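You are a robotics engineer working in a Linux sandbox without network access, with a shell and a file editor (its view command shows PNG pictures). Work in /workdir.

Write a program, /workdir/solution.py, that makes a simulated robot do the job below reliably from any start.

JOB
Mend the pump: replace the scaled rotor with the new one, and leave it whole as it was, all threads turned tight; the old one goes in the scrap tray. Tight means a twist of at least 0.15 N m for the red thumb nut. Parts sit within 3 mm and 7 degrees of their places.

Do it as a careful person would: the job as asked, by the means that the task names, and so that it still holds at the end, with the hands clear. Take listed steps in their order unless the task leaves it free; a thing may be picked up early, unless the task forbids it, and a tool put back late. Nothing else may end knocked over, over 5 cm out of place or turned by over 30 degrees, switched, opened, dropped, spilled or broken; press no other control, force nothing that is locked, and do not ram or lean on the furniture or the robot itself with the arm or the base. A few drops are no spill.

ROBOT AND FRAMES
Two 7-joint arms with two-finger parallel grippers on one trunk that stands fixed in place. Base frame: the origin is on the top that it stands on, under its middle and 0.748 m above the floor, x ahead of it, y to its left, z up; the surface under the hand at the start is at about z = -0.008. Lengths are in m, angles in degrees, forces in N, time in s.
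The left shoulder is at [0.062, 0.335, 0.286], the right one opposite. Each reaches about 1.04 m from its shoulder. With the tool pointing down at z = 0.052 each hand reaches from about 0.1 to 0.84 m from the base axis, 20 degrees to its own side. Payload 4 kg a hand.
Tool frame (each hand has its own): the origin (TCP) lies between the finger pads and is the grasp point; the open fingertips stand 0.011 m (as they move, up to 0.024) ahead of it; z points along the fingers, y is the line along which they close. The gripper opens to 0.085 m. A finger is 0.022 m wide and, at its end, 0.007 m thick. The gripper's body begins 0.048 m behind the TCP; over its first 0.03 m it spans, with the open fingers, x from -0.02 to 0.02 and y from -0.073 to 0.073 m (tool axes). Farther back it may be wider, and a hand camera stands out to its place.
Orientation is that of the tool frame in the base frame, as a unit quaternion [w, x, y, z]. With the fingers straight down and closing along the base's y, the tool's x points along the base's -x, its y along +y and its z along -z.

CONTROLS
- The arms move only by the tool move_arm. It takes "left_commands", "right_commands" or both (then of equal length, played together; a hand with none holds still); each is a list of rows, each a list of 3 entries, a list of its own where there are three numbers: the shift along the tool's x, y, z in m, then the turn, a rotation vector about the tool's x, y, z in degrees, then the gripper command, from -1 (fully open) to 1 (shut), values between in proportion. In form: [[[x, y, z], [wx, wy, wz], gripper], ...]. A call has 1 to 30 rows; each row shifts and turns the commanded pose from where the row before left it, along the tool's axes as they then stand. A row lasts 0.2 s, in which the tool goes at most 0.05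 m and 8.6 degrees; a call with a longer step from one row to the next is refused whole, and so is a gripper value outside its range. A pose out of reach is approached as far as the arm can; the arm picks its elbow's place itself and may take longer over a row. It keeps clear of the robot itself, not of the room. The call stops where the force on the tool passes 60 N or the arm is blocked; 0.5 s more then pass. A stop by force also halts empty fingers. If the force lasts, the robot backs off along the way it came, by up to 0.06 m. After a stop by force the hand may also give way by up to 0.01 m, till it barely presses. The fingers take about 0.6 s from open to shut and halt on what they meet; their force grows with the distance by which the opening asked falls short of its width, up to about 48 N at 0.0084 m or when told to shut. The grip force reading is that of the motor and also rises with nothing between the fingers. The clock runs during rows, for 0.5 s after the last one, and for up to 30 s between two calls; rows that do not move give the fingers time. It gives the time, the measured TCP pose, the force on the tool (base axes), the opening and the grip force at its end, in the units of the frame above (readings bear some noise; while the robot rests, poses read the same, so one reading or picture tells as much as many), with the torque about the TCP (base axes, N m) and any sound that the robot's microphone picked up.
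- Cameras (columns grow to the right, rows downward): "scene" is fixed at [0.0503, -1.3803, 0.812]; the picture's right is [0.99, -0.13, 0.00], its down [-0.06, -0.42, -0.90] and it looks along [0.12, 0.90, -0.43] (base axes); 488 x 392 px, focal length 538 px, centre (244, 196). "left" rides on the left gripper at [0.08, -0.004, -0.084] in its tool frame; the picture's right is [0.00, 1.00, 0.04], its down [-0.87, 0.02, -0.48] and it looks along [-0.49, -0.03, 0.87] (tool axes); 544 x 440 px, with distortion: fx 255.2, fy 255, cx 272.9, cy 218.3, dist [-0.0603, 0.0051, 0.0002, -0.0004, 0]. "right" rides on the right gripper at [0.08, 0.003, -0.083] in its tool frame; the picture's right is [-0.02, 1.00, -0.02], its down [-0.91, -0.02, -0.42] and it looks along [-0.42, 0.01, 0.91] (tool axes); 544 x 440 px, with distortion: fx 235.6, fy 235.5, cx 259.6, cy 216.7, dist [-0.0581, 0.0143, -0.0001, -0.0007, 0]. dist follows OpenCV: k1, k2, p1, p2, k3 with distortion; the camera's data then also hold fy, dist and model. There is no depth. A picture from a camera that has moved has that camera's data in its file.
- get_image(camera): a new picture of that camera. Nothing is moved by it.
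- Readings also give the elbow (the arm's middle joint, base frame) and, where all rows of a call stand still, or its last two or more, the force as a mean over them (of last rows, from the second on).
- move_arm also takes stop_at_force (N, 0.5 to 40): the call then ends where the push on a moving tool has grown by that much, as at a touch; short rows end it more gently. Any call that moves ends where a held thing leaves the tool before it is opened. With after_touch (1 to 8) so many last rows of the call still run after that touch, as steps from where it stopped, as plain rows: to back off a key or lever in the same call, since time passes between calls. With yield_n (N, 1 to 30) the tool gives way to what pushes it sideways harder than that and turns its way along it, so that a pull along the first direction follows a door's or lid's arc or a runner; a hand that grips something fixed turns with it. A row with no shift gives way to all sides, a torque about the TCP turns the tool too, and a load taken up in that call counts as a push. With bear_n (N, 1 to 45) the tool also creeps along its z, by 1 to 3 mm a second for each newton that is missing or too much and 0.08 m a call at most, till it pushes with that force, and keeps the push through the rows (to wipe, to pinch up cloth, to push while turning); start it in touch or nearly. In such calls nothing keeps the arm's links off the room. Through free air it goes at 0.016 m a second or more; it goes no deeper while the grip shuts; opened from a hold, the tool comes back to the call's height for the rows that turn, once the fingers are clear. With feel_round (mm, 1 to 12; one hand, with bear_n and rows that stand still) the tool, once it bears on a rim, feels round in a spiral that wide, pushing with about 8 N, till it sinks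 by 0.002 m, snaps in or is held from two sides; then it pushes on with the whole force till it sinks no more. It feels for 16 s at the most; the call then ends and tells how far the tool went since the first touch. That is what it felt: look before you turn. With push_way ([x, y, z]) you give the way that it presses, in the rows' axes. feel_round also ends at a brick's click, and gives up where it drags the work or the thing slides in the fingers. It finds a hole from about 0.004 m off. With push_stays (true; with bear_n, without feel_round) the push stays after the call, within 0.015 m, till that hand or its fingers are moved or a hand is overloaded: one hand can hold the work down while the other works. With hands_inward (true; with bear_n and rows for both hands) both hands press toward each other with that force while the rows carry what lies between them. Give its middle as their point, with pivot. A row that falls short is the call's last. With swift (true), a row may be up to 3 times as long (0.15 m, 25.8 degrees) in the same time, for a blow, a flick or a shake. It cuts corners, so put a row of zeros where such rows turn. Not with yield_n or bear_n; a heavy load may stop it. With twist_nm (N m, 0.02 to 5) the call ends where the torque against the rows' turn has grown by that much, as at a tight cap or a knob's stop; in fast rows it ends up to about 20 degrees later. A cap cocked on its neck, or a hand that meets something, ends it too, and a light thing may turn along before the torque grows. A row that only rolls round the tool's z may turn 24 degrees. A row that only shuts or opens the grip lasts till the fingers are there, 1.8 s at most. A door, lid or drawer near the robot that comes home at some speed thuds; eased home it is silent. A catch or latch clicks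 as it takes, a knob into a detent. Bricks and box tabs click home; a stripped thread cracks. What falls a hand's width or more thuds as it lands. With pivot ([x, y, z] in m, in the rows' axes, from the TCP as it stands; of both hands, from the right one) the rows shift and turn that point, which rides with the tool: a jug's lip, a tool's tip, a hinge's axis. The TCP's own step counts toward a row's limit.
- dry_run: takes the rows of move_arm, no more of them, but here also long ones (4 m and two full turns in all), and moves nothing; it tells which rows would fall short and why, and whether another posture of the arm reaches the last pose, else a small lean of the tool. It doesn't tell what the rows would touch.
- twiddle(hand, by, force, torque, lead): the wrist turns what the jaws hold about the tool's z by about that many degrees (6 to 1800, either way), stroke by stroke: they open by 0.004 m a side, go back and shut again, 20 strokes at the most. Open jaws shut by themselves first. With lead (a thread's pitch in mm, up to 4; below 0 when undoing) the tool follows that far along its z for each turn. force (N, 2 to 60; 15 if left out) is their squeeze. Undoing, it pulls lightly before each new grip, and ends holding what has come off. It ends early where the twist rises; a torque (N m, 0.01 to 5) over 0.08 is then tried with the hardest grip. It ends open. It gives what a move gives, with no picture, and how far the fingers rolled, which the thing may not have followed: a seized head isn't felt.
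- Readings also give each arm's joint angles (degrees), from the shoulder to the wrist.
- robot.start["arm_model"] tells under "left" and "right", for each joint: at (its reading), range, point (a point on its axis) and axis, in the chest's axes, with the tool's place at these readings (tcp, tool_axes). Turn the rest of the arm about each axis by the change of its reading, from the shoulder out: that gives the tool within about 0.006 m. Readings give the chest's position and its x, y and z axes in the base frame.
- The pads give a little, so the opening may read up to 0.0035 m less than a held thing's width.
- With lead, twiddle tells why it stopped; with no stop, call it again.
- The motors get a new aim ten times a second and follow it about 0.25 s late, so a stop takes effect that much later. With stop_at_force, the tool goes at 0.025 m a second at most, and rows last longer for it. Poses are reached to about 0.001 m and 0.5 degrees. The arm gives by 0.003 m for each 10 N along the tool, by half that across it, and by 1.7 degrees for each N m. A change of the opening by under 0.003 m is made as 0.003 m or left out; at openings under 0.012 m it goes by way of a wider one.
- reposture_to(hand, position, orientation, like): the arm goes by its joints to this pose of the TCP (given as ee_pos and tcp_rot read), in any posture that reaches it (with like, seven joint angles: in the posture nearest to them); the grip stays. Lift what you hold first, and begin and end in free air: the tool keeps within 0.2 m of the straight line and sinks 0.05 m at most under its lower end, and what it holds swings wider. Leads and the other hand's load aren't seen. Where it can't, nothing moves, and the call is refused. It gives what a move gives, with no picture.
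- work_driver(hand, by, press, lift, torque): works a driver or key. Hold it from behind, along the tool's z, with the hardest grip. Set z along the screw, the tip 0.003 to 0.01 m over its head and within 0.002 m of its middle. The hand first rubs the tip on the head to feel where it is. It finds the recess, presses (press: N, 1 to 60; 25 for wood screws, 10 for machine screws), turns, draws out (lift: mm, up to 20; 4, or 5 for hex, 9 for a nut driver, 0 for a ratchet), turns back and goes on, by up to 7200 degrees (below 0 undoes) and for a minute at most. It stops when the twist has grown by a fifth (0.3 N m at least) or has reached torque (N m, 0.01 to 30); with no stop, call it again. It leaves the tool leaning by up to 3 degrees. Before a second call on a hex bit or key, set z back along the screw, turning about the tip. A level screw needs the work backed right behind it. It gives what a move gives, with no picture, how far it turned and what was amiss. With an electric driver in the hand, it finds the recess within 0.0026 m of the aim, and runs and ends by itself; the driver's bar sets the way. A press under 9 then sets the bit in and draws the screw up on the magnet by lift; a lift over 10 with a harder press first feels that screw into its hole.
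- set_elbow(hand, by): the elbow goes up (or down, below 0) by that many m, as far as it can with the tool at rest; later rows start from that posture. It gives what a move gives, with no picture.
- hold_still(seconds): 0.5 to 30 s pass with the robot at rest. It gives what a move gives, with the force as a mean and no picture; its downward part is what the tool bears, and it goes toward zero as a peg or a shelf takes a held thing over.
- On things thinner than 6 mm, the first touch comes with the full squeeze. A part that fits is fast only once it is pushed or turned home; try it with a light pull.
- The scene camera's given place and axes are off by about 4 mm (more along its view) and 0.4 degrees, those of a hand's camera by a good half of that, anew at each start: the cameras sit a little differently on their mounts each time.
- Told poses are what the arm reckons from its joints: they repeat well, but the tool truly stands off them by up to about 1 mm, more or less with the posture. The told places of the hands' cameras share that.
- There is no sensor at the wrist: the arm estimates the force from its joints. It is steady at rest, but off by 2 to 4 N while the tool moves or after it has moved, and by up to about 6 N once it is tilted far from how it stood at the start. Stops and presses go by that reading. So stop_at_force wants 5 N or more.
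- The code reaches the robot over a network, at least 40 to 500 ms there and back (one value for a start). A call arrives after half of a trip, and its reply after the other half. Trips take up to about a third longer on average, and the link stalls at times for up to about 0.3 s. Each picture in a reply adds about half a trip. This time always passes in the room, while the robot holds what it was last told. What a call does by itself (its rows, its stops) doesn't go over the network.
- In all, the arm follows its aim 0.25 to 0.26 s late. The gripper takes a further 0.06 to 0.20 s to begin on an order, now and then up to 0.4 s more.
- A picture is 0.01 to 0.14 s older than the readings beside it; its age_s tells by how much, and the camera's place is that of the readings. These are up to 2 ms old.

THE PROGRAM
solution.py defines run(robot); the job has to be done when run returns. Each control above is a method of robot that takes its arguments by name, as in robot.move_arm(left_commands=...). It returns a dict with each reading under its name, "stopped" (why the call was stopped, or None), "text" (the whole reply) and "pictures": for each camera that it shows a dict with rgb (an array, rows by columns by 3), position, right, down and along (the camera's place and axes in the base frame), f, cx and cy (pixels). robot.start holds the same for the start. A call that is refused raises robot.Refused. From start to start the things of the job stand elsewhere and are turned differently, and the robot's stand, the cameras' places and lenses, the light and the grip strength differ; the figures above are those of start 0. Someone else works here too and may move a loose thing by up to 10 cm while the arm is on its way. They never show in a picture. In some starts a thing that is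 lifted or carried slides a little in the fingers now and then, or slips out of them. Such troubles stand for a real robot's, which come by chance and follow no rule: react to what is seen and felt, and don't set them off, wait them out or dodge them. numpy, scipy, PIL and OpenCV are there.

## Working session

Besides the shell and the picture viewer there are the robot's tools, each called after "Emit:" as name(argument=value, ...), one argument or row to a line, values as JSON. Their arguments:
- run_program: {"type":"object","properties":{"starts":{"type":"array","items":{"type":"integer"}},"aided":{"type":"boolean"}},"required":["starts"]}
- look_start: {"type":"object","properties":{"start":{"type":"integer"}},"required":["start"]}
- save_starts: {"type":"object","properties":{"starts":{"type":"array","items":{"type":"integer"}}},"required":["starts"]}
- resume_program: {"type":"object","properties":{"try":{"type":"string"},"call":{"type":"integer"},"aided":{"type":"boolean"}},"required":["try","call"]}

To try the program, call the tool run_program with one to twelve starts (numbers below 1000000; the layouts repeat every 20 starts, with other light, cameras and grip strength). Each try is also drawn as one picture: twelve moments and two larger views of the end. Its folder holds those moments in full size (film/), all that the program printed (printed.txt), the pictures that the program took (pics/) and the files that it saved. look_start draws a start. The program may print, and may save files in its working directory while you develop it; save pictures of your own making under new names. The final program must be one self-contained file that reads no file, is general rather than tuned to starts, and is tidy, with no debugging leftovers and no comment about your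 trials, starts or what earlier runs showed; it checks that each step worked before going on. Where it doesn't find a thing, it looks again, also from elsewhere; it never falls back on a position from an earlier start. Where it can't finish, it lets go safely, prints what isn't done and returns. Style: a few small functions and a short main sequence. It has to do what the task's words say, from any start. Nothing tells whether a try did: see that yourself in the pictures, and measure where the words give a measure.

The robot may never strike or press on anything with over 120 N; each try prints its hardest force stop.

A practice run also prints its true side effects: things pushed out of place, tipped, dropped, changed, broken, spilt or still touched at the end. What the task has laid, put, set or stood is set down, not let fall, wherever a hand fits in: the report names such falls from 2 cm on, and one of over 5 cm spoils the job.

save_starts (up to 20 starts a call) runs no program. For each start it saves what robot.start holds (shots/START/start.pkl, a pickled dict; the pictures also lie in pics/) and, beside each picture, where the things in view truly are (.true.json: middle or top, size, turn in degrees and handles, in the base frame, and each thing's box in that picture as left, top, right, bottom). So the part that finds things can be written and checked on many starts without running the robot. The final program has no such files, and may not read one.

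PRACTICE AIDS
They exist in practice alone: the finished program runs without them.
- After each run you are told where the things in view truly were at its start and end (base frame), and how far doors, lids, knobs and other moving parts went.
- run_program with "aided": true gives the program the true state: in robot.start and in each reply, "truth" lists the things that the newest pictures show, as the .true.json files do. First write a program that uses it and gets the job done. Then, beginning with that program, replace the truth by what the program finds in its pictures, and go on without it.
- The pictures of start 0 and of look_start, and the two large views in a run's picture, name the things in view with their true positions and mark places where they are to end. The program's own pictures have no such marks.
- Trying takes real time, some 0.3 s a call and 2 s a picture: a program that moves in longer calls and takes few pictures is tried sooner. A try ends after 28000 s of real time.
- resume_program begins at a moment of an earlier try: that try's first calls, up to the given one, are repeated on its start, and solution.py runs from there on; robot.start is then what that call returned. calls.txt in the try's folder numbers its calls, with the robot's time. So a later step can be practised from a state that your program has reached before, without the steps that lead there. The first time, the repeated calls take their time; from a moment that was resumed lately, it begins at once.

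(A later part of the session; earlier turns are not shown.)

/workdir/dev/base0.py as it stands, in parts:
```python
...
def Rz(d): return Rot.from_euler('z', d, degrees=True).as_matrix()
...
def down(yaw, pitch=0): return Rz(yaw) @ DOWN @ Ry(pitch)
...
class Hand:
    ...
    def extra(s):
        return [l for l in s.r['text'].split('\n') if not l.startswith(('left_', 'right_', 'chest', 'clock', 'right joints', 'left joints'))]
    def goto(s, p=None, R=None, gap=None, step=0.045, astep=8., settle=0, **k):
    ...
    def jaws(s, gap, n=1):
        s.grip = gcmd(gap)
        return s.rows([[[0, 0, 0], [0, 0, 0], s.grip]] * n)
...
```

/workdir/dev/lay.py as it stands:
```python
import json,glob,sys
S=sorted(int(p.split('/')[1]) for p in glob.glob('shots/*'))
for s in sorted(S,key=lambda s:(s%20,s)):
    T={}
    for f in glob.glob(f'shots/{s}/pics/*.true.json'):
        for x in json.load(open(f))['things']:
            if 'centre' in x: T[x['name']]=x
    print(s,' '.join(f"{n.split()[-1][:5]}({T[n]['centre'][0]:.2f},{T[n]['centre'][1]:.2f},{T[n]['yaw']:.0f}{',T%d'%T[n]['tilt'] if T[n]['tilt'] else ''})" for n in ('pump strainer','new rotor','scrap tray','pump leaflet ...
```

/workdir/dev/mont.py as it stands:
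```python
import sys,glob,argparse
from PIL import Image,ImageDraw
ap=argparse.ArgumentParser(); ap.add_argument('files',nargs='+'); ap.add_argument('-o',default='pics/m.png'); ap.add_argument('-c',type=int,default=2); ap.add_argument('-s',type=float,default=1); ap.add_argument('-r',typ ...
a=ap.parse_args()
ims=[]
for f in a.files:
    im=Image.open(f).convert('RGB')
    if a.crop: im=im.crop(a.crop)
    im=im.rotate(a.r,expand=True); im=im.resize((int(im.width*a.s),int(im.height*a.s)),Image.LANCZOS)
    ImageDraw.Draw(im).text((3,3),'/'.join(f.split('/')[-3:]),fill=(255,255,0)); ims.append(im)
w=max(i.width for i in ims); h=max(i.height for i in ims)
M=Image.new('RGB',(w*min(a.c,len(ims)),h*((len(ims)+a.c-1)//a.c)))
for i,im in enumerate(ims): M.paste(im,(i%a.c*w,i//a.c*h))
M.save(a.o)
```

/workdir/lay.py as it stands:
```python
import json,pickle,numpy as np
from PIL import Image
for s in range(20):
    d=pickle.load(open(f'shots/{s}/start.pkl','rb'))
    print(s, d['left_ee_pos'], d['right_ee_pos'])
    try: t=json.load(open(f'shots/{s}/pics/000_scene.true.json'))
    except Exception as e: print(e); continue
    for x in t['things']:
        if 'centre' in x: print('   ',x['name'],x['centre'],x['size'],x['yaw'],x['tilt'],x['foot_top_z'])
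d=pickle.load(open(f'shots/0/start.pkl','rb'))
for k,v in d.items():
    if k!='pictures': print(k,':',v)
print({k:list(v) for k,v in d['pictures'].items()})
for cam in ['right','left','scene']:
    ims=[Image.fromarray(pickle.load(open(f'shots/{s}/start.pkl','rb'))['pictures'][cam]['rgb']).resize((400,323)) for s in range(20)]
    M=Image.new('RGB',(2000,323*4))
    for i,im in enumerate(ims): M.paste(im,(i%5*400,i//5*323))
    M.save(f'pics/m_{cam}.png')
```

```bash
cd /workdir && sed 's/(right hand)//; s/force: the mean.*//' runs/010_start0/printed.txt | cut -c1-250 | head -60
```

```text
nut 542.6 [0.2274 0.1779 0.0978] [0. 0. 0.] [0. 0. 0.] f [-2.7  0.7  0.5] tz 0.08 gap 0.0223 stopped in row 4 : the force on the tool changed by as much as was asked; the commanded pose now l
feel 548.1 [0.2253 0.1766 0.0909] [0. 0. 0.] [0. 0. 0.] f [-1.3  0.4  2.3] tz 0.07 gap 0.0221 the right tool went since the first touch: [-0.0021, -0.0017, -0.0068] stopped in row 5 : it sank and bears again, or is held from two sides; the commanded 
['the right tool went since the first touch: [-0.0021, -0.0017, -0.0068]', 'stopped in row 5 : it sank and bears again, or is held from two sides; the commanded pose is now the measured one']
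    red thumb nut [0.226, 0.177, 0.071] [0.023, 0.023, 0.014] 7.0 0 [0.064, 0.078]
    red thumb nut [0.38, 0.15, -0.001] [0.023, 0.023, 0.014] 109.0 0 [-0.008, 0.006]
start 551.5 [0.2248 0.1771 0.0905] [0. 0. 0.] [0. 0. 0.] f [-0.7 -1.9  7.4] tz 0.01 gap 0.0221
    red thumb nut [0.226, 0.177, 0.071] [0.023, 0.023, 0.014] -83.0 0 [0.064, 0.078]
    red thumb nut [0.38, 0.15, -0.001] [0.023, 0.023, 0.014] 109.0 0 [-0.008, 0.006]
turn 0 564.0 [0.224  0.1767 0.0868] [-2.  -0.1 -3.1] [0.1 0.2 0. ] f [-4.6  0.8 -0.1] tz -0.03 gap 0.0221
turn 1 578.0 [0.2241 0.1767 0.086 ] [-1.9 -0.1 -3.3] [0.  0.5 0.3] f [-4.7 -1.5 -0.3] tz 0.01 gap 0.0216
turn 2 589.2 [0.2244 0.177  0.0855] [-1.6  0.2 -3.1] [ 0.   0.2 -0.1] f [-4.9  1.6  0.5] tz -0.06 gap 0.0211
turn 3 603.0 [0.2251 0.1768 0.0851] [-0.9  0.  -2.9] [0.  0.3 0.1] f [-4.2  1.3 -0.5] tz 0.0 gap 0.0209
turn 4 613.7 [0.2247 0.1769 0.0837] [-1.3  0.1 -3.7] [ 0.2  0.2 -0.2] f [-6.2  0.1  0.1] tz 0.11 gap 0.0209
turn 5 625.1 [0.2244 0.1767 0.0831] [-1.6 -0.1 -3.7] [0.  0.2 0.1] f [-3.6 -1.1  0.9] tz 0.03 gap 0.0209
turn 6 639.0 [0.2242 0.1767 0.083 ] [-1.8 -0.1 -3.1] [0.1 0.2 0.1] f [-4.3  0.8  0. ] tz -0.03 gap 0.0209
turn 7 651.2 [0.224  0.1768 0.0824] [-2.   0.  -3.1] [0.  0.3 0.1] f [-6.8 -2.   1.4] tz 0.15 gap 0.0209
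turn 8 662.6 [0.224  0.1769 0.0817] [-2.   0.1 -3.2] [0.1 0.2 0.1] f [-4.2  0.1  0.1] tz 0.01 gap 0.0209
turn 9 7 683.6 [0.2248 0.1762 0.0816] [-1.2 -0.6 -2.7] [0.4 0.1 0.2] f [-3.1  2.2  2. ] tz 0.11 gap 0.0209
turn 9 11 690.5 [0.2247 0.1768 0.0816] [-1.3  0.  -2.7] [0.1 0.1 0.1] f [-5.5  1.3  1.4] tz -0.03 gap 0.0209
[(-70.0, [0.059, 0.073])]
turn 10 11 718.6 [0.2247 0.1768 0.0814] [-1.3  0.  -2.2] [0.1 0.2 0.3] f [-6.3 -0.9  3.9] tz 0.13 gap 0.0209
[(110.0, [0.058, 0.073])]
turn 11 2 731.9 [0.2256 0.1764 0.0816] [-0.4 -0.4 -1.4] [0.5 0.  0.4] f [-2.8  2.3  4.7] tz 0.14 gap 0.0209
turn 11 11 747.4 [0.2249 0.1767 0.0815] [-1.1 -0.1 -1.5] [0.1 0.1 0.6] f [-4.2  1.6  4.8] tz 0.13 gap 0.0209
[(-70.0, [0.058, 0.072])]
turn 12 1 759.4 [0.2259 0.1763 0.0816] [-0.1 -0.5 -0.8] [0.1 0.1 0.5] f [-3.3 -1.1  7.9] tz 0.15 gap 0.0209
turn 12 2 761.1 [0.2259 0.1761 0.0816] [-0.1 -0.7 -0.8] [0.  0.1 1.2] f [-4.1  0.8  3.5] tz 0.26 gap 0.0209
[(-113.0, [0.058, 0.072])]
turn 12 3 763.2 [0.2261 0.1752 0.0817] [ 0.1 -1.6 -0.7] [0.1 0.1 1.2] f [-3.8 -1.4  4.9] tz 0.26 gap 0.0216
[(-123.0, [0.058, 0.072])]
turn 12 4 765.2 [0.2256 0.1753 0.0817] [-0.4 -1.5 -0.7] [0.2 0.  1.2] f [-4.  -2.5  6.2] tz 0.49 gap 0.0221
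[(-132.0, [0.058, 0.072])]
turn 12 5 767.2 [0.2252 0.176  0.0817] [-0.8 -0.8 -0.7] [0.2 0.1 0.7] f [-5.7 -0.7  7.2] tz 0.16 gap 0.0223
turn 12 7 770.7 [0.2256 0.1772 0.0816] [-0.4  0.4 -0.8] [0.1 0.1 1.4] f [-5.   1.7  5.1] tz 0.59 gap 0.0216
[(-138.0, [0.058, 0.072])]
turn 12 8 772.7 [0.226  0.1774 0.0815] [ 0.   0.6 -0.9] [ 0.3 -0.   1.1] f [-4.1  2.1  5. ] tz 0.26 gap 0.0223
[(-140.0, [0.058, 0.072])]
turn 12 10 776.5 [0.2271 0.1771 0.0816] [ 1.1  0.3 -0.8] [0.3 0.  1.2] f [-1.7  1.8  5.4] tz 0.41 gap 0.0211
[(-142.0, [0.058, 0.072])]
turn 12 11 778.6 [0.2275 0.1766 0.0816] [ 1.5 -0.2 -0.8] [ 0.5 -0.   1.1] f [-0.7  1.9  5.8] tz 0.33 gap 0.0223
[(-143.0, [0.058, 0.072])]
turn 13 1 789.7 [0.2282 0.1751 0.0816] [ 2.2 -1.7 -0.2] [-0.  -0.   1.1] f [-0.9 -2.2  9.9] tz 0.51 gap 0.0211
[(-141.0, [0.058, 0.072])]
turn 13 2 791.7 [0.2276 0.1746 0.0813] [ 1.6 -2.2 -0.5] [-0.  -0.   1.1] f [-4.4 -3.6  8.3] tz 0.37 gap 0.0223
[(-142.0, [0.058, 0.072])]
turn 13 4 795.5 [0.226  0.1743 0.0817] [ 0.  -2.5 -0.1] [-0.1  0.1  1.1] f [-4.5 -3.5  7.7] tz 0.44 gap 0.0211
[(-143.0, [0.058, 0.072])]
turn 13 5 797.6 [0.2255 0.1758 0.0814] [-0.5 -1.  -0.4] [0.2 0.1 1.2] f [-4.4 -2.5  8.4] tz 0.48 gap 0.0223
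[(-144.0, [0.058, 0.072])]
turn 13 8 803.1 [0.2268 0.1779 0.0815] [ 0.8  1.1 -0.3] [ 0.6 -0.   1.1] f [-3.8  2.1  6.8] tz 0.36 gap 0.0223
[(-145.0, [0.058, 0.072])]
turn 13 11 808.6 [0.2283 0.1766 0.0816] [ 2.3 -0.2 -0.2] [ 0.5 -0.1  1.1] f [-0.5  0.2  8.4] tz 0.38 gap 0.0221
[(-147.0, [0.058, 0.072])]
turn 14 0 818.2 [0.2278 0.1759 0.0815] [ 1.8 -0.9  0.4] [ 0.3 -0.1  0.5] f [-1.  -0.5  7.5] tz 0.18 gap 0.0223
turn 14 1 820.1 [0.2286 0.1745 0.0815] [ 2.6 -2.3  0.4] [-0.  -0.   0.5] f [-1.2 -2.8  9.9] tz 0.25 gap 0.0209
[(-146.0, [0.058, 0.072])]
```

```bash
cd /workdir
cat > dev/e9.py <<'E'
T = {}
def look(robot, h, tag):
    r = robot.get_image(camera=h.side)
    new = {t['name']: t for t in r.get('truth', []) if 'centre' in t}
    for k, t in new.items():
        if k in T and 'nut' not in k and k != HELD[0] and np.linalg.norm(np.subtract(t['centre'], T[k]['centre'])) > 0.003:
            print('   MOVED', tag, k, T[k]['centre'], '->', t['centre'], T[k]['yaw'], t['yaw'], t['tilt'])
    T.update(new)
    if HELD[0] in new:
        t = new[HELD[0]]; print('   held', tag, h.r['clock'], HELD[0], ((h.R.T @ (np.array(t['centre']) - h.p)) * 1000).round(), t['yaw'], t['tilt'], h.gap, h.gf)
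    LOG.append(dict(tag=tag, pic=r['pictures'][h.side], truth=r.get('truth'), p=h.p, R=h.R, gap=h.gap, side=h.side))
HELD = [None]; LOG = []
def go(h, *a, **k):
    h.goto(*a, **k)
    x = [l for l in h.extra() if 'mean' not in l and 'as much as was asked' not in l]
    if x: print('   !!', h.r['clock'], h.p, h.gap, x)
def run(robot):
    try: job(robot)
    finally:
        for l in LOG: l['pic'] = dict(l['pic'], rgb=cv2.imencode('.png', l['pic']['rgb'])[1])
        pickle.dump(LOG, open('log.pkl', 'wb'))
def job(robot):
    T.update({t['name']: t for t in robot.start.get('truth', []) if 'centre' in t})
    h = Hand(robot, 'right'); l = Hand(robot, 'left')
    for a in (h, l): LOG.append(dict(tag='start', pic=robot.start['pictures'][a.side], truth=robot.start.get('truth'), p=a.p, R=a.R, gap=a.gap, side=a.side))
    go(l, l.cp + 0.1 * Z); go(l, [0.31, 0.27, 0.62], down(40)); print('park', l.q)
    go(h, h.cp * [1, 1, 0] + 0.36 * Z)
    for p, yaw in (([0.5, -0.02, 0.36], -30), ([0.25, -0.08, 0.36], -20), ([0.28, 0.10, 0.34], 10)):
        go(h, p, down(yaw), settle=2); look(robot, h, 'survey')
    if 'pump strainer' not in T: return
    st = T['pump strainer']; s = st['size'][0] / 0.115; z0 = T['new rotor']['foot_top_z'][0]
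    c = np.array([*st['centre'][:2], z0]); az = np.degrees(np.arctan2(c[1] + .33, c[0] - .06))
    yaw = (st['yaw'] - az + 90) % 180 - 90 + az - 180; R = down(yaw)
    go(h, c + 0.33 * Z, down(yaw + 75))
    for dy in (75, 0, -75):
        Rv = down(yaw + dy); go(h, c + 0.16 * Z - Rv[:, 0] * 0.02, Rv, settle=2); look(robot, h, 'cal')
    obst = [(np.array(t['centre'][:2]), max(t['size'][:2]) / 2 + (0.03 if 'strainer' in k else 0)) for k, t in T.items() if 'leaflet' not in k] + [(np.array([0.06, 0.33]), .12), (np.array([0., 0.]), .12)]
    lf = T['pump leaflet']; u = Rz(lf['yaw'])[:2, 0]
    obst += [(np.array(lf['centre'][:2]) + u * k, 0.11) for k in np.linspace(-.16, .16, 7)]
    def spot(r):
        best = None
        for x in np.arange(.1, .7, .01):
            for y in np.arange(-.15, .35, .01):
                p = np.array([x, y]); d = np.linalg.norm(p - [.06, -.33])
                if .32 < d < .66 and all(np.linalg.norm(p - o) > r + ro for o, ro in obst):
                    k = np.linalg.norm(p - c[:2])
                    if best is None or k < best[0]: best = (k, p)
        obst.append((best[1], r - 0.02)); return np.array([*best[1], z0])
    def carry(name, grip_z, width, dst, dz, push=6):
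        src = np.array([*T[name]['centre'][:2], T[name]['foot_top_z'][0]])
        go(h, src * [1, 1, 0] + (z0 + 0.14) * Z, R, gap=min(0.085, width + 0.022), settle=2); look(robot, h, 'over ' + name)
        src = np.array([*T[name]['centre'][:2], T[name]['foot_top_z'][0]])
        if T[name]['tilt'] > 10: print('TILTED', T[name]); return False
        go(h, src + (grip_z + 0.04) * Z, R, settle=2); look(robot, h, 'near ' + name)
        go(h, src + grip_z * Z, R, stop_at_force=10); h.jaws(max(0, width - (0.004 if 'ring' in name else 0.012)))
        HELD[0] = name; look(robot, h, 'grip'); g = h.gap
        for p in (h.cp + 0.03 * Z, src * [1, 1, 0] + (z0 + 0.15) * Z, dst * [1, 1, 0] + (z0 + 0.15) * Z, dst + (dz + grip_z + 0.025) * Z):
            go(h, p, R, step=0.02, settle=2); look(robot, h, 'carry')
            if h.gap < g - 0.003:
                HELD[0] = None; print('LOST', name); go(h, h.cp * [1, 1, 0] + 0.2 * Z, gap=0.085, settle=5); look(robot, h, 'lost'); print(T[name]); return False
        go(h, dst + (dz + grip_z - 0.02) * Z, R, stop_at_force=push, step=0.003); look(robot, h, 'set')
        h.jaws(min(0.085, width + 0.022)); HELD[0] = None; go(h, h.cp * [1, 1, 0] + (z0 + 0.14) * Z, R, settle=2); look(robot, h, 'after ' + name)
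        return True
    a, b = spot(0.08), spot(0.05)
    for args in (('pump strainer', 0.041 * s - 0.002, 0.06 * s, a, 0), ('filter ring', 0.026, 0.043 * s, b, 0), ('filter ring', 0.026, 0.043 * s, c, 0.066 * s), ('pump strainer', 0.041 * s - 0.002, 0.06 * s, c, 0.051 * s, 30)):
        if not carry(*args) and not carry(*args): break
    print('end', T['pump strainer'], st['foot_top_z'])
    p = np.array([*T['new rotor']['centre'][:2], z0])
    if np.linalg.norm(p[:2] - [.06, -.33]) < 0.69 and np.linalg.norm(p[:2] - [.06, .33]) > 0.2:
        carry('new rotor', 0.043 * s + 0.025, 0.0113 * s, b, 0)
E
cat dev/base0.py dev/e9.py > solution.py
```

```text
(no output)
```

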